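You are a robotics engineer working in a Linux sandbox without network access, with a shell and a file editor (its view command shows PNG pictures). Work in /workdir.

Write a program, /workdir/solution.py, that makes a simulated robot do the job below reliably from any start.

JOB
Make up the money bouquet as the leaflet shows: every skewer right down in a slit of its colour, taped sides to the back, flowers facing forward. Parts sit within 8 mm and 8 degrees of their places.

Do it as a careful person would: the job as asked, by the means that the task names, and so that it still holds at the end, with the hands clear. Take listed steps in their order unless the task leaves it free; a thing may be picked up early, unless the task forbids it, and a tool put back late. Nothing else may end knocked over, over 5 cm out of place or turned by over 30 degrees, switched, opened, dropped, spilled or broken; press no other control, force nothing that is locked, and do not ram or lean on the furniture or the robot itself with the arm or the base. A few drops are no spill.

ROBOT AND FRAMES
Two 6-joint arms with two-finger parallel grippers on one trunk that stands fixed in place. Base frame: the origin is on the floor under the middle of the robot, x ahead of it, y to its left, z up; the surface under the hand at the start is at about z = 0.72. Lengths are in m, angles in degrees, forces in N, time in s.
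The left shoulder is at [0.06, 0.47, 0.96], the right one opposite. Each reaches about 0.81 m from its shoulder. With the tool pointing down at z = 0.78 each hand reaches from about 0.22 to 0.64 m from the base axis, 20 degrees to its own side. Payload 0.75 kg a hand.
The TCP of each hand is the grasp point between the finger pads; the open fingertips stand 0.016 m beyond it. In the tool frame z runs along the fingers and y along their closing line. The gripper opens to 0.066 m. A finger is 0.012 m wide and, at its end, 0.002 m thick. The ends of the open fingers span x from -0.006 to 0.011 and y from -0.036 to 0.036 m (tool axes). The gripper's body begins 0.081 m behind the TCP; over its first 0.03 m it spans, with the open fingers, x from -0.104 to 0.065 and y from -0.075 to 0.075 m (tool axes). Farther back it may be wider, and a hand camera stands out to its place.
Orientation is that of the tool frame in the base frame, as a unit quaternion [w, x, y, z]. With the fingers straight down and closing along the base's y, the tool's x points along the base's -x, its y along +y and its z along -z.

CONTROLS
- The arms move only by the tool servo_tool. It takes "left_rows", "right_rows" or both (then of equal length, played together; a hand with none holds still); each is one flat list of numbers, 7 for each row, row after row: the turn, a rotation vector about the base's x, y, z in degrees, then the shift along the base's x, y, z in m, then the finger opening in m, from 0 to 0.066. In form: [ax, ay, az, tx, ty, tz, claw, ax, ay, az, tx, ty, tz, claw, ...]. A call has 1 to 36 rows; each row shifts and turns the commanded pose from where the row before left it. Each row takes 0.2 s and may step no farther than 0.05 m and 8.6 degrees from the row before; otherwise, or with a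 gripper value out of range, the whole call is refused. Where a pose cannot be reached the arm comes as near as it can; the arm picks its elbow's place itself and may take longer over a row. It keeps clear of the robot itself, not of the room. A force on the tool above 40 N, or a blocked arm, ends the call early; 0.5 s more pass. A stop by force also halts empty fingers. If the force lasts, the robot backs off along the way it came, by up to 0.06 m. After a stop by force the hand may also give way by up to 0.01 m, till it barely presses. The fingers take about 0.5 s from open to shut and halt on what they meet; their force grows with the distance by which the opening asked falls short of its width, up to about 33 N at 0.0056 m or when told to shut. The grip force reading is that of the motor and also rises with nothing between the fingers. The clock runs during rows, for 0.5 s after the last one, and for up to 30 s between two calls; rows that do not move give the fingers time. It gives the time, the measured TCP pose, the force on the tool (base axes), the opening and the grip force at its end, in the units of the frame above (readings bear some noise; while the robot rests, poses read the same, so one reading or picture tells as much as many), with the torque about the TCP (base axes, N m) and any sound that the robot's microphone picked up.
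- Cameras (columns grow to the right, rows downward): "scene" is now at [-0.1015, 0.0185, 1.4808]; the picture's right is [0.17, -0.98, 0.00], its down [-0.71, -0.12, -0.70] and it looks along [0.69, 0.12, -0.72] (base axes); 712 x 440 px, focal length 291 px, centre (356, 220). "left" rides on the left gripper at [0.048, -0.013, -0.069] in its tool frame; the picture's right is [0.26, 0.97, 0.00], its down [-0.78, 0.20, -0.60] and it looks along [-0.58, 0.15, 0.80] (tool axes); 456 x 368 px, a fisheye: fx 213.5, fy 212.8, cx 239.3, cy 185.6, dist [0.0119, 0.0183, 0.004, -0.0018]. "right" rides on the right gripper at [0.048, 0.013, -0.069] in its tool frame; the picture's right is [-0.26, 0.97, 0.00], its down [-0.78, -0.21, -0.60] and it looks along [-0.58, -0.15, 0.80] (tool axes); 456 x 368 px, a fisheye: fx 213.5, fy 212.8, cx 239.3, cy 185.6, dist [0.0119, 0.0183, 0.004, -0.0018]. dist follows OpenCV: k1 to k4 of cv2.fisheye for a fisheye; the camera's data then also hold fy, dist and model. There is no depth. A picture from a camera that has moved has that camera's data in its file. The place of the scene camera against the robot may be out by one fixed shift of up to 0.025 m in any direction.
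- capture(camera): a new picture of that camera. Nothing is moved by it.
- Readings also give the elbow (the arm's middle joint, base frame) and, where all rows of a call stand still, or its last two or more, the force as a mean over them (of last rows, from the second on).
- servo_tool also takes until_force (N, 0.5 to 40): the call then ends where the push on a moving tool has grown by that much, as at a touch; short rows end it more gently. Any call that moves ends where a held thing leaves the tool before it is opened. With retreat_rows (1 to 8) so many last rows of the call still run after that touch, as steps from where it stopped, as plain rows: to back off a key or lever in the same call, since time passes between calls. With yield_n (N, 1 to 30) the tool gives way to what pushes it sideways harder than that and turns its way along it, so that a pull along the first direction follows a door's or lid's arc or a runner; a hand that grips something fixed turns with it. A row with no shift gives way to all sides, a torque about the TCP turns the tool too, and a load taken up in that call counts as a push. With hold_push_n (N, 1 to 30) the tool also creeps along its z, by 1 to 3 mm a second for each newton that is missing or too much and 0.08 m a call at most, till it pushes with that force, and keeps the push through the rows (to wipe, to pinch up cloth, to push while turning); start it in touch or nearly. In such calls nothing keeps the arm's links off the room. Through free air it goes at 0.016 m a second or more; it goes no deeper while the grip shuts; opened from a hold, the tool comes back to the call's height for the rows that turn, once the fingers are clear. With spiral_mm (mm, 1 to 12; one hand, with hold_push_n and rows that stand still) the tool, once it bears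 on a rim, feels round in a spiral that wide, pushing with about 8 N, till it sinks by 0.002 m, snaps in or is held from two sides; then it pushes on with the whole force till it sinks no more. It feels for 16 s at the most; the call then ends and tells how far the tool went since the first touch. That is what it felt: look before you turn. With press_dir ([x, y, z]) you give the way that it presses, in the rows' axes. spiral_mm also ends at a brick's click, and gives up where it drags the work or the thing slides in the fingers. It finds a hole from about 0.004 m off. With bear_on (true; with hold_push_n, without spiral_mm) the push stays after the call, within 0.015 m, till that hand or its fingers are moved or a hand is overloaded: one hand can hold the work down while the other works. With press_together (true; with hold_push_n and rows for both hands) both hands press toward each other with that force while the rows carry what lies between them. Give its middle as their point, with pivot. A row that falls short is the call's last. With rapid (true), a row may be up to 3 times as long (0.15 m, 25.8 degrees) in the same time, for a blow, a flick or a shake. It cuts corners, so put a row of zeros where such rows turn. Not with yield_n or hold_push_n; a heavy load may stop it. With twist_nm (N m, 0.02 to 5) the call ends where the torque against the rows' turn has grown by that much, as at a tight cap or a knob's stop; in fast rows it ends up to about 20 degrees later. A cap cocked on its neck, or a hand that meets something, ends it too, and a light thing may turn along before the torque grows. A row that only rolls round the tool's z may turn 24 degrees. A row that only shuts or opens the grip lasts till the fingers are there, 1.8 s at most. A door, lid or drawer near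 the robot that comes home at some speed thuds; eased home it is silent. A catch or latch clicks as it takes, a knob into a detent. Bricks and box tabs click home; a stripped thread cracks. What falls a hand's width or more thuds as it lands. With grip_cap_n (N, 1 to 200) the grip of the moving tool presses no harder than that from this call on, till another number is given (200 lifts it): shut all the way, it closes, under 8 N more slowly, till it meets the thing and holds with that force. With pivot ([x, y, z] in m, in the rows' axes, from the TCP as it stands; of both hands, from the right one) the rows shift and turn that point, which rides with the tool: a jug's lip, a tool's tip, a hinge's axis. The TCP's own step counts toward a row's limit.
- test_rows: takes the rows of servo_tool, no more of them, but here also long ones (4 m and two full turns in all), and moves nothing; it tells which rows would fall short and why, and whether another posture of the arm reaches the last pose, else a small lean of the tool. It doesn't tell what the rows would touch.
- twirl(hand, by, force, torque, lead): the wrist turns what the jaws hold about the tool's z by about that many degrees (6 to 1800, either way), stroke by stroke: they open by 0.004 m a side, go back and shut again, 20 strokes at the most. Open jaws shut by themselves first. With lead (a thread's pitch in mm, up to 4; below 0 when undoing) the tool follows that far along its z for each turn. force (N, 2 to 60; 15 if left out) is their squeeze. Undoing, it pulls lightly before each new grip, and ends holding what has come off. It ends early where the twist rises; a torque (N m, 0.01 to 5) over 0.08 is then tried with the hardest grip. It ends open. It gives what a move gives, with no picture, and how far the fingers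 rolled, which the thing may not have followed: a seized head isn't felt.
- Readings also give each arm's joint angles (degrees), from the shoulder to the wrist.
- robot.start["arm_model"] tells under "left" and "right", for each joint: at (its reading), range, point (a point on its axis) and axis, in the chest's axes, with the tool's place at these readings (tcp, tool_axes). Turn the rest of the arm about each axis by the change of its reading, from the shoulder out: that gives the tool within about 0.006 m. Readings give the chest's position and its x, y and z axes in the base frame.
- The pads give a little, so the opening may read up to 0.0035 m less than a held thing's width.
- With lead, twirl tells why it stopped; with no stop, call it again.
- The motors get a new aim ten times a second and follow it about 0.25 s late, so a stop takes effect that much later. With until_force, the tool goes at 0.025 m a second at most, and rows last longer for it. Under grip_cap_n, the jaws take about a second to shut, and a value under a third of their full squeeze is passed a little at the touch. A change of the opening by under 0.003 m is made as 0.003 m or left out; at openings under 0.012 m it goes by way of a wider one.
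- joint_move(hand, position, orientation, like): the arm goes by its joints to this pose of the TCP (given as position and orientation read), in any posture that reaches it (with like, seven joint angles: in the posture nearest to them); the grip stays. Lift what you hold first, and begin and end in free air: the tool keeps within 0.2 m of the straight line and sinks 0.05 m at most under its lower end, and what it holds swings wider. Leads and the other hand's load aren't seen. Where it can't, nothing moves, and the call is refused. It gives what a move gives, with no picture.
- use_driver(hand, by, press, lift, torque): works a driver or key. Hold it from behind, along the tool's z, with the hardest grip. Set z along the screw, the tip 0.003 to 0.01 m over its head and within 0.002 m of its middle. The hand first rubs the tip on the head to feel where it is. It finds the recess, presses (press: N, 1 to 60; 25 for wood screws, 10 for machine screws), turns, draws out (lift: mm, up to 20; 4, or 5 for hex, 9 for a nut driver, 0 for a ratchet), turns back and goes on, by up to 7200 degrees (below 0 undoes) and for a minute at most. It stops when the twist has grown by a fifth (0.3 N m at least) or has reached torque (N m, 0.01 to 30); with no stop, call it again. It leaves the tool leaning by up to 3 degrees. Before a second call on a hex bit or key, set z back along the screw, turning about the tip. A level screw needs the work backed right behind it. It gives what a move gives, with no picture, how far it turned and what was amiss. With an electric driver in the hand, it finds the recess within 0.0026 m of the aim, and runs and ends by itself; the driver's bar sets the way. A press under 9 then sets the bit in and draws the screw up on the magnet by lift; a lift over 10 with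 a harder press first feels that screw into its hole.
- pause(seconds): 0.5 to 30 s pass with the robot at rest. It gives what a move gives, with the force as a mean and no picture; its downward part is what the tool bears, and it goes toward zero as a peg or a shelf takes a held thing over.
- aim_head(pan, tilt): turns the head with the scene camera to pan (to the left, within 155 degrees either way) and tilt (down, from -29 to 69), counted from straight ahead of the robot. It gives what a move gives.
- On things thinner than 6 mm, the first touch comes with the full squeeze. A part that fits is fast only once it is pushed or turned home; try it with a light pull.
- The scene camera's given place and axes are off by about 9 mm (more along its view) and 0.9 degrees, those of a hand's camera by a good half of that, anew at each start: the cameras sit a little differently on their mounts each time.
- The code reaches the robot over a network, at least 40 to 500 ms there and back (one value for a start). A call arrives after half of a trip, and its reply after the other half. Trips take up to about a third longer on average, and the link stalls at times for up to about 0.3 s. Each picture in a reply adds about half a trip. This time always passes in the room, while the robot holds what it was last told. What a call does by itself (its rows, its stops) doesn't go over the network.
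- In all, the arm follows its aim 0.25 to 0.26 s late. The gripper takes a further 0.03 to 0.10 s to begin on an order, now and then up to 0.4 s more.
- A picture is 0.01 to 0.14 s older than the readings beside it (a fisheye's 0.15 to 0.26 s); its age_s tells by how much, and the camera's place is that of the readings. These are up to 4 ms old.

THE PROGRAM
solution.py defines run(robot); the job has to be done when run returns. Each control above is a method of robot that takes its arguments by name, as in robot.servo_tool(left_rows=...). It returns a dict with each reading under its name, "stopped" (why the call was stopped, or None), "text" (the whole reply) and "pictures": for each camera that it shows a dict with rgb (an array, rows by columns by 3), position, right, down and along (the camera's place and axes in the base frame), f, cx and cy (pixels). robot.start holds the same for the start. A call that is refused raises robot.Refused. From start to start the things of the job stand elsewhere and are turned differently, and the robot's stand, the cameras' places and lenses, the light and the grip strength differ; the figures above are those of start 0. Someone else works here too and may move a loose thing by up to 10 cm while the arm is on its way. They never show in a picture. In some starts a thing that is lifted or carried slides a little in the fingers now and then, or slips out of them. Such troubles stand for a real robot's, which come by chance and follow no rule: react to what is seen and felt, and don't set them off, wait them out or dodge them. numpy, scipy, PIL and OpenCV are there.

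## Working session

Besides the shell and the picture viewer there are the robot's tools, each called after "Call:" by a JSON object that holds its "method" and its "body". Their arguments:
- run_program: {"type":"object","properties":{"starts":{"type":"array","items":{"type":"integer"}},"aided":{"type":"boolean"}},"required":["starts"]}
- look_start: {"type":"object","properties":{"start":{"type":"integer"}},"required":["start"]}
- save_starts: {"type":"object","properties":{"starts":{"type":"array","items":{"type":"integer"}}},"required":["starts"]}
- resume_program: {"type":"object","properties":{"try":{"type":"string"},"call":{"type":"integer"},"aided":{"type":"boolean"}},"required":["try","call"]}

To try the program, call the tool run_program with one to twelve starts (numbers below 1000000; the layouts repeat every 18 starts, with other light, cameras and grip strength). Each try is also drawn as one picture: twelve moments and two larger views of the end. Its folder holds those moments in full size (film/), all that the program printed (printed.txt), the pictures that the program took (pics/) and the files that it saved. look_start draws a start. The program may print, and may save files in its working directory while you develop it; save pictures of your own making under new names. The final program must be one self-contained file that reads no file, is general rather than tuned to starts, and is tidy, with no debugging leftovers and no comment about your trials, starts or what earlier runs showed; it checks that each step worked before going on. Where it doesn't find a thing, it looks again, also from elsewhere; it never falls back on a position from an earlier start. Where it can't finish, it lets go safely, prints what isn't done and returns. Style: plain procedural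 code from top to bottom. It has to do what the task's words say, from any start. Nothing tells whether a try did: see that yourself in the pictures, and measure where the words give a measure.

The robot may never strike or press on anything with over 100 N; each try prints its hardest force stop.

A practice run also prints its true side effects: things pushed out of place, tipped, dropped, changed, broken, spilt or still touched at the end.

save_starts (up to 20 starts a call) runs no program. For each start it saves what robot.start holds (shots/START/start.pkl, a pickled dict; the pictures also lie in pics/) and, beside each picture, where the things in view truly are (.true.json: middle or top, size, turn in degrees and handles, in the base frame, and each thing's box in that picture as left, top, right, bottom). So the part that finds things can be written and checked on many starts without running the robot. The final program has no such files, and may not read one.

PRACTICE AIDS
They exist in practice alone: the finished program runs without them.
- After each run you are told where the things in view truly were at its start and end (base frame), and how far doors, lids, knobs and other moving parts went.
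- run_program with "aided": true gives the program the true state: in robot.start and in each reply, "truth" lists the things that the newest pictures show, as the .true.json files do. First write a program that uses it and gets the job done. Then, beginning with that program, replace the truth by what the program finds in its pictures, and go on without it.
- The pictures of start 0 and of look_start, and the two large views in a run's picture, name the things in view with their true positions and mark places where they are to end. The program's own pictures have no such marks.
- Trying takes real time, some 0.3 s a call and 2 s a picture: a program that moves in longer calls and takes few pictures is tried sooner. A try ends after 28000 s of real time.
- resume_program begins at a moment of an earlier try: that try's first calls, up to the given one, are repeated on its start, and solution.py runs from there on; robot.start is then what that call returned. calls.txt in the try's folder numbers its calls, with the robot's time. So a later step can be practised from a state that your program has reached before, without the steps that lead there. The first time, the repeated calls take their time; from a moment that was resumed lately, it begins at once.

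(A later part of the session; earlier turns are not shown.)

```bash
cd /workdir && cat src/g_stick.py src/h_find.py
```

```text
# ---------------------------------------------------------------- measuring a skewer

def chroma(pic, colours):
    """Red over green and green over blue, as logarithms, with the camera's colour cast taken out."""
    whites = W['whites'].get(pic['name'])
    level = np.log(colours / (np.median(whites, 0) if whites else 1) + 8)
    return level[..., 0] - level[..., 1], level[..., 1] - level[..., 2]


def like_stick(pic, colours, kind):
    """How much colours are like a bamboo skewer's, or a daisy's stem's (0 to 1)."""
    a, b = chroma(pic, colours)
    if 'daisy' in kind:
        return np.exp(-((a + 0.24) / 0.17) ** 2 - ((b - 0.58) / 0.3) ** 2)
    return np.exp(-((a - 0.21) / 0.17) ** 2 - ((b - a - 0.32) / 0.2) ** 2)


def ridge(like, half, flank):
    """By how much a stripe of this half width (in columns) stands out from both its flanks."""
    u = np.arange(-int(half + flank) - 1, int(half + flank) + 2)
    inner = np.clip(half + 0.5 - abs(u), 0, 1)
    outer = np.clip(half + flank + 0.5 - abs(u), 0, 1) - inner
    mean = [ndimage.correlate1d(like, w / w.sum(), axis=-1, mode='nearest') for w in (inner, outer * (u < 0), outer * (u > 0))]
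    return mean[0] - np.maximum(mean[1], mean[2])


def stick_end(like, s, near, reach, sign):
    """Where, within reach of near, the stick's colour begins (sign 1) or ends (-1) along the line; None if unclear."""
    inside, outside = [np.mean([np.roll(like, -way * k) for k in range(1, count)], 0) for way, count in ((sign, 14), (-sign, 8))]
    step = np.where(abs(s - near) < reach, inside - outside, 0)
    best = step.argmax()
    return s[best] if step[best] > 0.3 and outside[best] < 0.4 * inside[best] else None


def find_stick(pic, T, kind, span, reach, swing):
    """Find a skewer near where pose T puts it, up to reach aside and swing (radians) askew.

    span is the stretch of it that may be in view. Gives rays to two points of its middle line and, if that is
    seen, to its point; or None if it is not found.
    """
    eye, cell, middle = pic['camera'][:3, 3], 0.0003, np.mean(span)
    across = unit(np.cross(T[:3, 2], apply(T, (0, 0, middle)) - eye))
    s, u = np.arange(-reach - 0.01, span[1] + 0.01, 0.0006), np.arange(-1, 1, cell)
    u = u[abs(u) < reach + swing * np.ptp(span) / 2 + 0.007]

    def point(s, u):
        return T[:3, 3] + np.multiply.outer(s, T[:3, 2]) + np.multiply.outer(u, across)

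    pixel = norm(point(middle, 0) - eye) / pic['f']
    half = max(abs(across @ T[:3, :2]) @ STICK_HALF, pixel)
    colours = sample(pic['image'], project(pic, point(*np.meshgrid(s, u, indexing='ij'))))
    like = like_stick(pic, colours, kind)
    if half < 2 * pixel:
        # A thin stick is blurred with what is behind it.
        crisp = np.maximum(2.2 * colours - 1.2 * ndimage.gaussian_filter1d(colours, 1.5 * pixel / cell, axis=1), 0)
        like = np.maximum(like, like_stick(pic, ndimage.gaussian_filter1d(crisp, 2, axis=0), kind))
    stripes = np.float32(np.maximum(ridge(like, half / cell, max(0.002, 2 * pixel) / cell), 0))
    rows, best = (s > span[0]) & (s < span[1]), (0, 0, 0)
    for slope in np.arange(-swing, swing + 1e-9, 0.005):
        columns = np.arange(len(u)) + (slope * (s[rows] - middle) / cell)[:, None]
        score = sample(stripes, np.stack(np.broadcast_arrays(columns, np.flatnonzero(rows)[:, None]), -1)).mean(0)
        score *= (abs(u) < reach) * (1 - 0.3 * (u / reach) ** 2) * (1 - 0.2 * (slope / swing) ** 2)
        best = max(best, (score.max(), u[score.argmax()], slope))
    line = best[1] + best[2] * (s - middle)
    path = np.stack([(line - u[0]) / cell, np.arange(len(s))], -1)
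    strength = sample(stripes, path) * rows
    if (strength > 0.15).sum() * 0.0006 < min(0.016, 0.6 * np.ptp(span)):
        return None
    marks = list(np.interp((0.12, 0.88), np.cumsum(strength) / strength.sum(), s))
    end = stick_end(sample(np.float32(like), path), s, 0, reach + 0.002, 1)
    if end is not None and span[0] < 0.01:
        marks.append(end)
    return [unit(point(at, np.interp(at, s, line)) - eye) for at in marks]


def fit_stick(kind, T, sightings, shift, swing):
    """The pose near T that agrees best with sightings (eye, rays), and how uncertain it is across and along."""
    pivot = frame(p=(0, 0, KINDS[kind][2] / 2))
    seen = [(eye, way, k == 2) for eye, ways in sightings for k, way in enumerate(ways)]

    def posed(x):
        return T @ pivot @ nudge([x[0], x[1], 0, *x[2:]]) @ inverse(pivot)

    def misfit(x):
        P, misses = inverse(posed(x)), list(x / np.repeat([swing, shift], [2, 3]))
        for eye, way, is_point in seen:
            eye, way = apply(P, eye), P[:3, :3] @ way
            flat, error = norm(way[:2]), 0.0002 + 0.0015 * norm(eye - pivot[:3, 3])
            if is_point:
                misses.append((eye[2] - way[2] * (eye[:2] @ way[:2]) / flat ** 2 - 0.0008) * flat / 1.5 / error)
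            else:
                misses.append((eye[0] * way[1] - eye[1] * way[0]) / flat / error)
        return np.array(misses)

    while True:
        fit = least_squares(misfit, np.zeros(5), x_scale=[0.02, 0.02, 0.001, 0.001, 0.001], loss='soft_l1', f_scale=1.5)
        if abs(fit.fun[5:]).max(initial=0) < 3.5:
            break
        del seen[abs(fit.fun[5:]).argmax()]
    spread = np.linalg.inv(fit.jac.T @ fit.jac + 1e-6 * np.eye(5))
    return posed(fit.x), np.sqrt(np.linalg.eigvalsh(spread[2:4, 2:4])[-1]), np.sqrt(spread[4, 4])


def bare_span(part):
    """The stretch of a part's skewer that is neither in a slit nor behind the body."""
    return part['sunk'] + 0.005, KINDS[part['kind']][2] - (0.02 if 'daisy' in part['kind'] else 0.002)


def stick_targets(part):
    low, high = bare_span(part)
    return apply(pose_of(part), [(0, 0, s) for s in np.linspace(low - 0.003, min(high, low + 0.05), 6)])


def view_stick(part, hand, earlier, extra=()):
    """Take a picture of a part's skewer, from another side than the earlier ones (places of the eye)."""
    T, targets = pose_of(part), stick_targets(part)
    centre = targets.mean(0)
    sides = [unit(np.cross(T[:3, 2], eye - centre)) for eye in earlier]

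    def rate(q, eye):
        side = np.cross(T[:3, 2], unit(eye - centre))
        return (0.8 * effort(hand, q) + 6 * norm(eye - centre) + 3 * max(0.8 - side @ side, 0)
                + 2.5 * max([(unit(side) @ other) ** 2 for other in sides], default=0))

    sight = surroundings(hand, without=part, extra=part_boxes(part['kind'], T)[1:])
    return look(hand, np.vstack([targets, *extra]), around(centre, 0.11, 0.26), rate, sight)


def in_view(part, hand):
    """Whether a hand's camera, as it stands, has a good view of a part's skewer."""
    targets = stick_targets(part)
    sight = surroundings(hand, without=part, extra=part_boxes(part['kind'], pose_of(part))[1:])
    return norm(targets[0] - tool(hand)[:3, 3]) < 0.22 and in_sight(hand, joints(hand), targets, sight).mean() > 0.6


def examine(part, hand, shift, swing, by_plate=False):
    """Measure a part's pose with a hand's camera, and the holder's if it helps; False if it is not where expected."""
    guess, eyes, sightings, missed = pose_of(part), [], [], 0
    at_rest = [h for h in (part['hand'], hand) if h and (h != hand or in_view(part, hand))]
    for name in at_rest + [None] * 5:
        pic = picture(name) if name else view_stick(part, hand, eyes, [plate_targets()[1::2]] if by_plate else ())
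        if pic is None:
            return False
        if by_plate and pic['name'] == hand:
            set_by_plate(pic)
        ways = find_stick(pic, guess, part['kind'], bare_span(part), 3 * shift, 3 * swing)
        if ways or pic['name'] == hand:
            eyes.append(pic['camera'][:3, 3])
        if not ways:
            missed += pic['name'] == hand
            if missed > 2:
                return False
            continue
        sightings.append((pic['camera'][:3, 3], ways))
        T, across, along = fit_stick(part['kind'], guess, sightings, shift, swing)
        if across < 0.001 and (along < 0.0015 or part['sunk']):
            set_pose(part, T)
            return True
    return False


def glance(part, hand, by_plate=False, on_plate=False):
    """Correct a part's pose by one picture from where a hand stands; False if the skewer is not where expected."""
    pic, T = picture(hand), pose_of(part)
    if by_plate and not set_by_plate(pic):
        return False
    ways = find_stick(pic, T, part['kind'], bare_span(part), 0.009 if on_plate else 0.006, 0.1 if on_plate else 0.06)
    if ways:
        T = fit_stick(part['kind'], T, [(pic['camera'][:3, 3], ways)], 0.003 if on_plate else 0.0015, 0.025)[0]
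        if on_plate and len(ways) == 3:
            T = shifted(T, np.clip(on_level(pic, project(pic, T[:3, 3]), W['plate'][2, 3]) - T[:3, 3], -0.004, 0.004))
        set_pose(part, T)
    return bool(ways)


def seen_depth(part, hand):
    """How deep a part stands in its slit, by where its body begins as seen from the front; None if not seen."""
    kind, T, S = part['kind'], part['pose'], slit_frame(part['slit'])
    body = KINDS[kind][2]
    targets = apply(T, [(-KINDS[kind][4] * (s > 0), 0, body + s) for s in (-0.018, -0.012, -0.006, 0.004, 0.012)])

    def rate(q, eye):
        way = unit(eye - targets[2]) @ T[:3, :3]
        return 0.8 * effort(hand, q) + 6 * norm(eye - targets[2]) + 3 * (1 + way[0]) + 4 * way[2] ** 2

    eyes = targets[2] + unit(RANDOM.normal(size=(350, 3)) * 0.4 - T[:3, 0]) * RANDOM.uniform(0.12, 0.24, (350, 1))
    pic = look(hand, np.vstack([targets, targets, plate_targets()[1::2]]), eyes, rate, surroundings(hand, without=part))
    if pic is None:
        return None
    set_by_plate(pic)
    ways = find_stick(pic, T, kind, bare_span(part), 0.005, 0.12)
    if not ways:
        return None
    T = fit_stick(kind, T, [(pic['camera'][:3, 3], ways)], 0.003, 0.05)[0]
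    s = np.arange(body - 0.035, body + 0.065, 0.0006)
    if 'daisy' in kind:
        head = apply(T, np.stack(np.broadcast_arrays(-0.006, np.linspace(-0.016, 0.016, 9), s[:, None]), -1))
        like = like_tint(pic, sample(pic['image'], project(pic, head)), TINTS[kind]).mean(1)
        begin = s[ndimage.uniform_filter1d(like, 60).argmax()] - 0.02 if like.max() > 0.15 else None
    else:
        line = apply(T, np.stack(np.broadcast_arrays(-STICK_HALF[0], np.array([-0.001, 0, 0.001]), s[:, None]), -1))
        begin = stick_end(like_stick(pic, sample(pic['image'], project(pic, line)), kind).mean(1), s, body, 0.018, -1)
    if begin is None:
        return None
    part['pose'] = raised(T, begin - body)
    return -apply(inverse(S), part['pose'][:3, 3])[2]


def set_by_plate(pic):
    """Take a camera's pose from the plate in its picture, where that is well seen."""
    sighting = sight_plate(pic)
    if sighting:
        pic['camera'] = W['plate'] @ sighting[0]
    return sighting


def set_pose(part, T):
    if part['hand']:
        part['hold'] = inverse(tool(part['hand'])) @ T
    part['pose'] = T


# ---------------------------------------------------------------- finding the parts

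# Each kind's telling colour (see chroma), its spread, and the stretch of the part that shows it.
TINTS = {'note': (0.22, -0.08, 0.15, 0.15, 0.13, 0.2), 'wafers': (0.12, 1.7, 0.17, 0.8, 0.1, 0.18),
         'crackers': (-0.04, 0.27, 0.2, 0.09, 0.126, 0.163), 'sweet': (0.25, -0.37, 0.14, 0.14, 0.12, 0.145),
         'owl': (-0.08, -0.36, 0.13, 0.14, 0.095, 0.115), 'greeting': (-0.47, -0.33, 0.2, 0.14, 0.085, 0.125),
         'red daisy': (1.05, -0.08, 0.35, 0.22, 0.08, 0.12), 'orange daisy': (0.43, 0.9, 0.16, 0.33, 0.08, 0.12)}
WOOD = (0.34, 0.33, 0.16, 0.14)


def like_tint(pic, colours, tint):
    a, b = chroma(pic, colours)
    return np.float32(np.exp(-((a - tint[0]) / tint[2]) ** 2 - ((b - tint[1]) / tint[3]) ** 2))


def in_frame(pic, points):
    """Which points lie in the picture, and not behind the camera's own fingers."""
    pixels, (rows, columns) = project(pic, points), pic['image'].shape[:2]
    ahead = unit(points - pic['camera'][:3, 3]) @ pic['camera'][:3, 2] > 0.5
    inside = (pixels > 0).all(-1) & (pixels < (columns - 1, rows - 1)).all(-1)
    return ahead & inside & (sample(pic['open'], pixels) > 0.5)


def table_grid(cell, height, half_width=0.36):
    return apply(W['plate'], level_grid(0.28, half_width, cell) + (0, 0, height))


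def wood_map(pictures, grid):
    """How surely a wooden rack stands at the points of a grid at the racks' height."""
    wood, seen = 0, 0.1
    for pic in pictures:
        way, like = grid - pic['camera'][:3, 3], like_tint(pic, pic['image'], WOOD)
        low = grid + UP * (RACK_DROP - TABLE_DROP + 0.003)
        weight = in_frame(pic, grid) * in_frame(pic, low) * np.maximum(-unit(way)[..., 2], 0) * (0.3 / norm(way)) ** 2
        wood = wood + weight * (np.minimum(sample(like, project(pic, grid)), sample(like, project(pic, low))) > 0.15)
        seen = seen + weight
    return wood / seen


def stick_votes(pic, grid):
    """How clearly a picture shows an upright skewer at each point of a grid, and from which way it sees it."""
    like = np.float32(like_stick(pic, pic['image'], 'note'))
    stripes = np.maximum(cv2.GaussianBlur(like, (0, 0), 1.2) - cv2.GaussianBlur(like, (0, 0), 5), 0)
    votes = np.mean([np.minimum(sample(stripes, project(pic, grid + UP * z)) / 0.12, 1) for z in (0.008, 0.017, 0.026)], 0)
    way = grid - pic['camera'][:3, 3]
    return votes ** 2 * norm(way[..., :2]) / norm(way) * (way @ pic['camera'][:3, 2] > 0), unit(way[..., :2])


def crossing(votes, ways):
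    """How strongly votes come from more than one direction."""
    xx, yy, xy = [(votes * ways[..., i] * ways[..., j]).sum(0) for i, j in ((0, 0), (1, 1), (0, 1))]
    return (xx + yy) / 2 - np.hypot((xx - yy) / 2, xy)


def body_match(kind, T, pictures, either_side=False):
    """How well the pictures show a kind's colour where a part at pose T would have it."""
    y, z = np.meshgrid(np.linspace(-0.42, 0.42, 9) * KINDS[kind][3], np.linspace(*TINTS[kind][4:], 9))
    points, shares = apply(T, np.stack([0 * y + STICK_HALF[0] - KINDS[kind][4] / 2, y, z], -1)), [(0, 0.25)]
    for pic in pictures:
        way, seen = points[4, 4] - pic['camera'][:3, 3], in_frame(pic, points)
        facing = abs(unit(way) @ T[:3, 0]) if either_side or kind == 'note' else unit(way) @ T[:3, 0]
        if facing > 0.15 and seen.mean() > 0.3:
            like = like_tint(pic, sample(pic['image'], project(pic, points[seen])), TINTS[kind])
            shares.append((like.mean(), facing * seen.mean() * 0.3 / norm(way)))
    return np.average([share for share, _ in shares], weights=[weight for _, weight in shares])


def standing_parts(pictures, kinds, taken=()):
    """Kinds and poses of the parts that are seen to stand in the racks, away from places that are taken."""
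    grid = table_grid(0.002, -RACK_DROP)
    wood = ndimage.grey_closing(wood_map(pictures, grid[::2, ::2]), 7).repeat(2, 0).repeat(2, 1)[:grid.shape[0], :grid.shape[1]]
    votes, ways = map(np.array, zip(*[stick_votes(pic, grid[wood > 0.15]) for pic in pictures]))
    strength = np.zeros(wood.shape)
    strength[wood > 0.15] = crossing(votes, ways)
    peaks = ((strength == ndimage.maximum_filter(strength, 11)) & (strength > 0.05))[wood > 0.15]
    spots, votes, ways = grid[wood > 0.15][peaks], votes[:, peaks], ways[:, peaks]
    poses = [frame(W['plate'][:3, :3], spot - UP * RACK_DEPTH) for spot in spots]
    match = {kind: np.sqrt([body_match(kind, T, pictures) for T in poses]) for kind in KINDS if 'daisy' not in kind}
    match = {kind: match[kind] - 0.4 * np.max([match[other] for other in match if other != kind], 0) for kind in match}
    kinds, taken, found = list(kinds), list(taken), []
    while kinds and poses:
        for spot in taken:
            votes = votes * (norm((spots - spot)[:, :2]) > 0.04)
        score = np.array([match[kind] for kind in kinds]) * np.clip(crossing(votes, ways) / 0.8, 0, 1) ** 0.3
        row, best = np.unravel_index(score.argmax(), score.shape)
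        if score[row, best] < 0.09:
            break
        found.append((kinds.pop(row), poses[best]))
        taken.append(spots[best])
        aside = ((spots - spots[best])[:, :2] @ ((0, 1), (-1, 0)) @ ways[:, best].T).T
        votes = votes * np.where(abs(aside) < 0.007, 0.4, 1)
    return found


def rack_boxes(pictures, spots):
    """Boxes for the wooden racks in which skewers stand at these places: each grows as long as it meets wood."""
    cell = 0.004
    grid = table_grid(cell, -RACK_DROP)
    wood, flat, boxes = wood_map(pictures, grid), apply(inverse(W['plate']), grid)[..., :2], []
    spots = apply(inverse(W['plate']), np.reshape(spots, (-1, 3)))[:, :2]
    for own in [spots[spots[:, 1] * side > 0] for side in (-1, 1)]:
        if len(own):
            ends = np.array([own.min(0) - 0.012, own.max(0) + 0.012])
            for _, end, axis in product(range(60), (0, 1), (0, 1)):
                strip, step = ends.copy(), (2 * end - 1) * cell
                strip[:, axis] = sorted((ends[end, axis], ends[end, axis] + step))
                inside = ((flat > strip[0]) & (flat <= strip[1])).all(-1)
                if inside.any() and wood[inside].mean() > 0.25:
                    ends[end, axis] += step
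            boxes.append(box(W['plate'], (*ends[0] - 0.002, -0.1), (*ends[1] + 0.002, -RACK_DROP)))
    return boxes


def colour_spots(pictures, kind):
    """Places low over the table where views from several sides show a kind's colour, best first."""
    grid = np.concatenate([table_grid(0.008, z, 0.44).reshape(-1, 3) for z in np.arange(0.008 - TABLE_DROP, 0.03, 0.012)])
    crossing = np.zeros((len(grid), 3, 3))
    for pic in pictures:
        like, way = like_tint(pic, pic['image'], TINTS[kind]), grid - pic['camera'][:3, 3]
        pixels = project(pic, grid)
        size = np.clip(np.log2(0.008 * pic['f'] / norm(way)), 1, 4)
        votes = sum(sample(cv2.GaussianBlur(like, (0, 0), 2 ** k), pixels) * np.maximum(1 - abs(size - k), 0) for k in (1, 2, 3, 4))
        hit = (votes > 0.08) & (way @ pic['camera'][:3, 2] > 0)
        crossing[hit] += votes[hit, None, None] * (np.eye(3) - unit(way[hit])[:, :, None] * unit(way[hit])[:, None])
    score, spots = np.linalg.eigvalsh(crossing)[:, 0], []
    known = [box(W['plate'], (-0.03, -0.05, -0.01), (0.04, 0.05, 0))] + [part_boxes(part['kind'], pose_of(part))[1] for part in W['parts']]
    score[distance(grid, obstacles(known)) < 0.012] = 0
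    while len(spots) < 6 and score.max() > 0.015:
        spots.append((grid[score.argmax()], score.max()))
        score[norm(grid - spots[-1][0]) < 0.05] = 0
    return spots


def stick_match(pictures, kind, poses):
    """How well the best few pictures show a bare skewer where each of some poses would have it."""
    line = poses[:, None, :3, 3] + poses[:, None, :3, 2] * np.linspace(0.004, KINDS[kind][2] - 0.01, 12)[:, None]
    scores = []
    for pic in pictures:
        if ('stripes', kind) not in pic:
            like = np.float32(like_stick(pic, pic['image'], kind))
            pic['stripes', kind] = cv2.dilate(cv2.GaussianBlur(like, (0, 0), 1.5) - cv2.GaussianBlur(like, (0, 0), 9), np.ones((5, 5)))
        scores.append((np.clip(sample(pic['stripes', kind], project(pic, line)), 0, 0.3) * in_frame(pic, line)).mean(1))
    return np.sort(scores, 0)[-3:].mean(0)


def lying_pose(pictures, kind, centre):
    """How well a skewer is seen to run out from a body at centre, and the part's pose, taped side up, that fits best."""
    reach, poses = np.mean(TINTS[kind][4:]), []
    for heading, pitch, height in product(range(0, 360, 3), range(-24, 25, 8), (-0.006, 0.006)):
        T = frame(spin(2, heading) @ spin(1, pitch - 90), centre + UP * height) @ frame(p=(0, 0, -reach))
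        if T[2, 3] > W['plate'][2, 3] - TABLE_DROP - 0.008:
            poses.append(T)
    poses = np.array(poses)
    score = stick_match(pictures, kind, poses) * (1 - 0.3 * abs(poses[:, 2, 2]))
    return score.max(), poses[score.argmax()]


def loose_parts(pictures, kind):
    """Where a part of this kind may lie: how surely it is seen and its pose, best first."""
    options = []
    for spot, strength in colour_spots(pictures, kind) if len(pictures) > 1 else []:
        quality, T = lying_pose(pictures, kind, spot)
        options.append((min(strength / 0.15, 1) ** 0.5 * quality, T))
    return sorted(options, key=first, reverse=True)


def taped_side_seen(pictures, kind, T):
    """How clearly the skewer is seen to run on over the body of a lying part."""
    y, z = np.meshgrid(np.linspace(-0.006, 0.006, 9), KINDS[kind][2] + np.linspace(0.007, 0.018, 6))
    points = apply(T, np.stack([0 * y, y, z], -1))
    return np.median([like_stick(pic, sample(pic['image'], project(pic, points)), kind).mean(0).max()
                      for pic in pictures if in_frame(pic, points).all()] or [0])


def hand_for(spot):
    return 'left' if apply(inverse(W['plate']), spot)[1] > 0 else 'right'


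def views_of(spot, hand, count, near=0.16, far=0.3, spread=0.04, without=None):
    """Pictures of the surroundings of a spot from different sides."""
    pictures, targets = [], spot + spread * np.array([(0, 0, 0), (1, 0, 0), (-1, 0, 0), (0, 1, 0), (0, -1, 0)])
    for _ in range(count):
        earlier = [unit(pic['camera'][:3, 3] - spot) for pic in pictures]
        pic = look(hand, targets, around(spot, near, far),
                   lambda q, eye: (0.6 * effort(hand, q) + 4 * norm(eye - spot)
                                   + 4 * max([unit(eye - spot) @ way - 0.6 for way in earlier] + [0])),
                   surroundings(hand, without=without))
        pictures += [pic] if pic else []
    return pictures


def settle_pose(pictures, kind, T):
    """A lying part's pose, refined on its skewer and with the right side up; None if the pictures do not bear it out."""
    span = bare_span({'kind': kind, 'sunk': 0})
    for reach, swing in ((0.014, 0.3), (0.005, 0.08)):
        sightings = [(pic['camera'][:3, 3], find_stick(pic, T, kind, span, reach, swing)) for pic in pictures]
        sightings = [(eye, ways) for eye, ways in sightings if ways]
        if len(sightings) < 2:
            return None
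        T = fit_stick(kind, T, sightings, reach / 2, swing / 2)[0]
    if body_match(kind, T, pictures, True) < 0.12 * ('daisy' in kind):
        return None
    return T if taped_side_seen(pictures, kind, T) > 0.25 else T @ frame(spin(2, 180))


def look_closer(kind, T):
    """Look at a lying part from near by; it is noted if it is really there."""
    spot = apply(T, (0, 0, 0.07)) + UP * 0.01
    park(OTHER[hand_for(spot)])
    pictures = views_of(spot, hand_for(spot), 3, 0.15, 0.28, 0.035)
    for guess in [T] + [guess for quality, guess in loose_parts(pictures, kind)[:1] if quality > 0.08]:
        T = settle_pose(pictures, kind, guess)
        if T is not None:
            add_part(kind, T, 0)
            return True
    return False


def missing_kinds():
    kinds = ['note'] * 4 + list(KINDS)
    for part in W['parts']:
        kinds.remove(part['kind'])
    return kinds


def note_standing(pictures):
    kinds = [kind for kind in missing_kinds() if 'daisy' not in kind]
    for kind, T in standing_parts(pictures, kinds, [part['pose'][:3, 3] for part in W['parts']]):
        add_part(kind, T, RACK_DEPTH)


NOOKS = [(-0.15, 0.1), (0.17, 0.17), (0.02, 0.15), (0.17, 0.29), (-0.1, 0.28), (0.03, 0.28)]


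def search(kind, pictures):
    """Find a part of this kind: in the pictures given, else by looking into one nook of the table after another."""
    count, nooks = missing_kinds().count(kind), [(x, side * y, 0.02 - TABLE_DROP) for side in (-1, 1) for x, y in NOOKS]
    pictures, tried = list(pictures), []
    for nook in [None] + nooks:
        if nook:
            spot = apply(W['plate'], nook)
            park(OTHER[hand_for(spot)])
            pictures += views_of(spot, hand_for(spot), 2, 0.2, 0.35, 0.05)
        if pictures and 'daisy' not in kind:
            note_standing(pictures)
        if missing_kinds().count(kind) < count:
            return
        for quality, T in loose_parts(pictures, kind)[:2]:
            if quality > 0.1 and sum(norm(apply(T, (0, 0, 0.1)) - spot) < 0.03 for spot in tried) < 2:
                tried.append(apply(T, (0, 0, 0.1)))
                if look_closer(kind, T):
                    return
    raise Trouble('the %s is nowhere to be seen' % kind)


def survey(pictures):
    """Find the racks and all the parts."""
    pictures += survey_pictures()
    note_standing(pictures)
    beside = [box(W['plate'], (-0.25, 0.37, -0.1), (0.3, 1, 0.06))]
    W['racks'] = rack_boxes(pictures, [part['pose'][:3, 3] for part in W['parts']]) + beside
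    for kind in missing_kinds():
        if kind in missing_kinds():
            search(kind, pictures)


def find_in_hand(part):
    """Look for a held part that may have swung or slid in the fingers; False if it is not there."""
    hand, pinch = part['hand'], frame(p=(0, 0, 0.005))
    pictures = [picture(hand)] + views_of(apply(tool(hand), pinch[:3, 3]), OTHER[hand], 3, 0.22, 0.34, 0.05, part)
    holds = [pinch @ frame(spin(1, angle)) @ inverse(pinch) @ raised(part['hold'], slide)
             for angle in range(-180, 180, 2) for slide in (0, -0.015, 0.015)]
    poses = tool(hand) @ np.array(holds)
    score = stick_match(pictures, part['kind'], poses)
    best = max(np.argsort(-score)[:40], key=lambda i: score[i] * body_match(part['kind'], poses[i], pictures, True) ** 0.25)
    part['hold'] = holds[best]
    return score[best] > 0.04 and examine(part, OTHER[hand], 0.007, 0.05)
```

```bash
cd /workdir && cat src/i_handle.py src/j_job.py
```

```text
# ---------------------------------------------------------------- handling

GENTLE_GRIP, LIGHT_GRIP = 8, 6


def touch_down(hand):
    """Lower the fingertips till they rest lightly on what is under them."""
    height = tool(hand)[2, 3]
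    for count in range(1, 8):
        creep(hand, UP * -0.002)
        if tool(hand)[2, 3] > height - 0.002 * count + 0.005:
            return


def close_on(part, hand, grasp, lightly=False):
    """Come up to a part along the fingers and take hold of it; gives the part's pose in the tool's frame."""
    T, thickness = pose_of(part) @ grasp['G'], KINDS[part['kind']][4]
    heading, short = (-UP, 0.005) if grasp['style'] == 'tips' else (T[:3, 2], 0)
    if (not glide(hand, shifted(T, -0.028 * heading))
            or norm(home_in(hand, shifted(T, -short * heading), heading, (0.022, 0.014, 0.006))) > 0.004):
        raise Trouble('the hand met something')
    if short:
        touch_down(hand)
    before, soft = pose_of(part), grasp['style'] == 'face' and thickness > 0.01
    grip(hand, 0.0, grip_cap_n=LIGHT_GRIP if lightly else GENTLE_GRIP if soft else 200)
    opening = grip(hand, 0.0)
    if opening < (0.003 if soft else 0.0015 if grasp['style'] != 'face' else -1):
        raise Trouble('the fingers closed on nothing')
    # The pads square the part up and centre it between them.
    hold = inverse(tool(hand)) @ before
    axis = 0 if grasp['style'] == 'face' else 1
    squared = nudge([*np.cross(hold[:3, axis], (0, np.sign(hold[1, axis]), 0)), 0, 0, 0])[:3, :3] @ hold[:3, :3]
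    spot = (grasp['G'] @ frame(p=(0, 0, 0.005)))[:3, 3]
    return frame(squared, apply(hold, spot) * (1, 0, 1) - squared @ spot)


def let_go(hand, opening, by):
    """Open the fingers and draw them back."""
    grip(hand, opening, grip_cap_n=200)
    for share in (1, 0.5):
        path = straight(hand, joints(hand), backed(tool(hand), by * share))
        if path:
            follow(hand, path, 0.012, learn=0.3)
            return


def take(part, hand, grasp, lightly=False):
    """Take hold of a part that stands or lies."""
    part['tried'].append(grasp)
    grip(hand, grasp['claw'], grip_cap_n=200)
    way = way_to(part, hand, grasp, surroundings(without=part))
    if not way:
        raise Trouble('the grasp is out of reach')
    travel(hand, way[1])
    if not part['sunk'] and in_view(part, hand) and not glance(part, hand):
        raise Trouble('it is no longer where it was')
    try:
        part.update(hold=close_on(part, hand, grasp, lightly), hand=hand, grasp=grasp)
    except Trouble:
        let_go(hand, grasp['claw'], 0.04)
        raise


def pick_up(part, hand, grasp):
    lift = first_move(part)
    take(part, hand, grasp)
    T = tool(hand)
    glide(hand, shifted(T, lift), 0.006, learn=0, force=2.5 * unit(lift) * bool(part['sunk']))
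    if part['sunk'] and (tool(hand)[:3, 3] - T[:3, 3]) @ unit(lift) < part['sunk'] + 0.003:
        glide(hand, T, 0.006, learn=0)
        part['hand'] = None
        let_go(hand, grasp['claw'], 0.04)
        raise Trouble('the skewer sticks in the rack')
    part['sunk'] = 0


def as_held(part):
    return dict(part['grasp'], G=inverse(part['hold']), real=True)


def measure_held(part, by_plate=False):
    """Measure how a part sits in the hand; a part that is gone is forgotten."""
    hand = part['hand']
    if examine(part, OTHER[hand], 0.005, 0.06, by_plate):
        return
    still_gripped = part['grasp']['style'] == 'face' or W['reply'][hand + '_opening'] > 0.0015
    if still_gripped and (find_in_hand(part) or find_in_hand(part)):
        raise Trouble('it has moved in the fingers')
    forget(part)
    raise Trouble('it is no longer in the hand')


def pass_on(part, takes):
    """Pass a part to the other hand, which is to take it by this grasp."""
    giver, taker = part['hand'], OTHER[part['hand']]
    place = meeting(part, giver, as_held(part), takes)
    if not place:
        raise Trouble('no place to pass it on')
    park(taker)
    travel(giver, place[2])
    grip(taker, takes['claw'], grip_cap_n=200)
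    measure_held(part)
    T = pose_of(part) @ takes['G']
    way = manage(taker, [backed(T, 0.06), T], surroundings(without=part), takes['claw'], 0.01)
    if not way or hands_apart(giver, as_held(part), takes) < 0.002:
        raise Trouble('the grasp is out of reach')
    travel(taker, way[1])
    try:
        hold, opening = close_on(part, taker, takes), part['grasp']['claw']
    except Trouble:
        let_go(taker, takes['claw'], 0.06)
        raise
    part.update(hand=taker, hold=hold, grasp=takes)
    let_go(giver, opening, 0.06)
    park(giver)


def tip_in(slit, part):
    """The skewer's point in the slit's frame."""
    return (inverse(slit_frame(slit)) @ pose_of(part))[:3, 3]


def over(part, slit, spot):
    """The tool's pose that holds a skewer parallel to a slit, with its point at this spot of the slit's frame."""
    return slit_frame(slit) @ frame(p=spot) @ inverse(part['hold'])


def enter(part, slit, aside):
    """Lower the point into the slit's mouth under a light push; False if it stays outside."""
    hand, S = part['hand'], slit_frame(slit)
    # A leaning slit's mouth is wider on the side that it leans to.
    aim = np.sin(np.radians(SLITS[slit][3:])) * (0.0025, 0.005) + aside
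    glide(hand, over(part, slit, (*aim, 0.02)))
    home_in(hand, over(part, slit, (*aim, 0.007)), -S[:3, 2], (0.008,), part['hold'][:3, 3], 0.0015)
    glance(part, OTHER[hand], by_plate=True)
    home_in(hand, over(part, slit, (*aim, 0.004)), -S[:3, 2], (), part['hold'][:3, 3])
    tip = tip_in(slit, part)
    sent, stalled = tip[2], 0
    for _ in range(14):
        inside = tip[2] < -0.002
        miss = np.zeros(2) if inside or tip[2] - sent > 0.003 else aim - tip[:2]
        down = np.clip(sent - tip[2] + (0.011 if inside else 0.007), 0, 0.004 if inside else 0.003)
        if (abs(miss) > (0.001, 0.0018)).any() and tip[2] > 0.0005 and stalled < 4:
            down, stalled = 0.0003, stalled + 1
        elif down < 0.0008:
            break
        creep(hand, S[:3, :3] @ (*0.6 * miss, -down))
        sent, tip = sent - down, tip_in(slit, part)
        if tip[2] < -0.009:
            break
    part['lag'] = tip[2] - sent
    return tip[2] < -0.006


def in_mouth(part, slit):
    """Whether a held skewer that seems to have sunk is seen to run into its slit."""
    part['sunk'] = -tip_in(slit, part)[2]
    seen = examine(part, OTHER[part['hand']], 0.003, 0.04, by_plate=True)
    T = inverse(slit_frame(slit)) @ pose_of(part)
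    crossing_point = T[:2, 3] - T[:2, 2] * T[2, 3] / T[2, 2]
    if seen and (abs(crossing_point) < (0.0035, 0.005)).all():
        return True
    part['sunk'] = 0
    return False


def push(part, slit, depth, lag=0.0):
    """Push a held part down its slit, as far as depth or till it stops; then ease off and let go."""
    hand, S = part['hand'], slit_frame(slit)
    sent = tip_in(slit, part)[2] - lag
    for _ in range(16):
        tip = tip_in(slit, part)
        down = min(0.006, max(tip[2] + depth, 0), sent - tip[2] + 0.012)
        if down < 0.001:
            break
        aside = apply(inverse(S), tool(hand)[:3, 3]) - inverse(part['hold'])[:3, 3]
        creep(hand, S[:3, :3] @ (*-0.6 * aside[:2], -down))
        sent -= down
    depth = -tip_in(slit, part)[2]
    creep(hand, S[:3, 2] * max(-depth - sent, 0))
    if depth < 0.012:
        raise Trouble('the skewer does not go down')
    depth = min(depth, SLIT_DEPTH)
    part.update(pose=raised(S, -depth), hand=None, sunk=depth, slit=slit, last_hand=hand)
    let_go(hand, loose(part['kind'], part['grasp']), 0.05)


ASIDE = np.array([(0, 0), (0, 0), (0, 0), (1.5, 0), (-1.5, 0), (0, 2), (0, -2), (0, 0)]) / 1000


def put_in(part, slit):
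    hand = part['hand']
    way = way_in(part, slit, hand, as_held(part), surroundings(without=part))
    park(OTHER[hand])
    travel(hand, way[1])
    grip(OTHER[hand], 0.04, grip_cap_n=200)
    for attempt, aside in enumerate(ASIDE):
        if attempt % 2 == 0:
            measure_held(part, by_plate=True)
        way = way_in(part, slit, hand, as_held(part), surroundings(without=part))
        if not way:
            raise Trouble('the slit is out of reach')
        try:
            if not enter(part, slit, aside):
                glance(part, OTHER[hand], by_plate=True, on_plate=True)
            elif in_mouth(part, slit):
                push(part, slit, way[2], part['lag'])
                return
        finally:
            if part['hand']:
                part['sunk'] = 0
                glide(hand, shifted(tool(hand), slit_frame(slit)[:3, 2] * max(0.025 - tip_in(slit, part)[2], 0)), learn=0)
    raise Trouble('the skewer does not find its slit')


def press_home(part):
    """Take a part that is not right down lightly, and push it on."""
    ways = ways_to(part)
    if not ways:
        raise Trouble('it cannot be reached to press it home')
    _, hand, grasp = min(ways, key=lambda way: way[0] + 7 * way[2]['height'])
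    park(OTHER[hand])
    take(part, hand, grasp, lightly=True)
    push(part, part['slit'], SLIT_DEPTH + 0.003)


# ---------------------------------------------------------------- the job

# The leaflet's steps; the slits of one step may be filled in any order.
STEPS = [(0,), (1, 2), (3, 4), (5,), (6, 7), (8, 9), (10, 11)]


def kind_for(slit):
    return next(kind for kind in KINDS if KINDS[kind][0] == SLITS[slit][0])


def part_for(slit):
    """The part that is in a slit, else the one that is held for it, else the foremost free one of its colour."""
    parts = [part for part in W['parts'] if part['kind'] == kind_for(slit) and part['slit'] in (slit, None)]
    return min(parts, key=lambda part: (part['slit'] is None, not part['hand'], len(part['tried']) // 3, part['pose'][0, 3]),
               default=None)


def fetch(part, slit):
    """Measure a free part and pick it up in the way that suits its slit."""
    hand = hand_for(part['pose'][:3, 3])
    park(OTHER[hand])
    grip(hand, 0.04, grip_cap_n=200)
    if not examine(part, hand, *((0.006, 0.03) if part['sunk'] else (0.005, 0.08))):
        forget(part)
        raise Trouble('it is not where it was')
    pick = best_pick(part, slit, ways_in(part, slit))
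    if not pick:
        part['tried'] += W['grasps'][part['kind']][:3]
        raise Trouble('there is no way to pick it up')
    park(OTHER[pick[1]])
    pick_up(part, pick[1], pick[2][0])


def carry_on(part, slit):
    """Put a held part into its slit, or pass it on if another grasp is better for that."""
    hand, grasp = part['hand'], as_held(part)
    options = onward(part, slit, hand, grasp, ways_in(part, slit), True)
    chain = next((chain for _, chain in options[:12] if workable(part, hand, [grasp] + chain)), None)
    if chain is None:
        raise Trouble('there is no way into the slit')
    if chain:
        pass_on(part, chain[0])
    else:
        put_in(part, slit)


def is_home(part):
    """Whether a part is seen to be right down in its slit."""
    hand = part['last_hand']
    park(OTHER[hand])
    grip(hand, 0.04, grip_cap_n=200)
    for _ in range(3):
        depth = seen_depth(part, hand)
        if depth is not None:
            part['sunk'] = depth
            return depth > SLIT_DEPTH - 0.003
    forget(part)
    raise Trouble('it is not seen in its slit')


def fill(slit):
    """Get a part of the slit's colour right down into it; False if that does not work out."""
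    troubles = 0
    for _ in range(30):
        part = part_for(slit)
        try:
            if part is None:
                search(kind_for(slit), [])
            elif part['hand']:
                carry_on(part, slit)
            elif part['slit'] is None:
                fetch(part, slit)
            elif is_home(part):
                return True
            else:
                press_home(part)
        except Trouble as trouble:
            print('%s slit: %s' % (SLITS[slit][0], trouble))
            troubles += 1
            if troubles > 7:
                break
    return False


def prepare():
    """Raise the hands, find the plate, calibrate the arms on it and find the parts."""
    for hand in HANDS:
        by_joints(hand, joints(hand))
        follow(hand, [joints(hand) - (0, 0.22, 0, 0, 0, 0)], learn=0)
        grip(hand, 0.04)
    W['plate'] = find_plate()
    survey(learn_the_arms())


def run(robot):
    wake(robot)
    W['grasps'] = {kind: grasps(kind) for kind in KINDS}
    prepare()
    for step in STEPS:
        for slit in step:
            if not fill(slit):
                return
    for hand in HANDS:
        park(hand)
```

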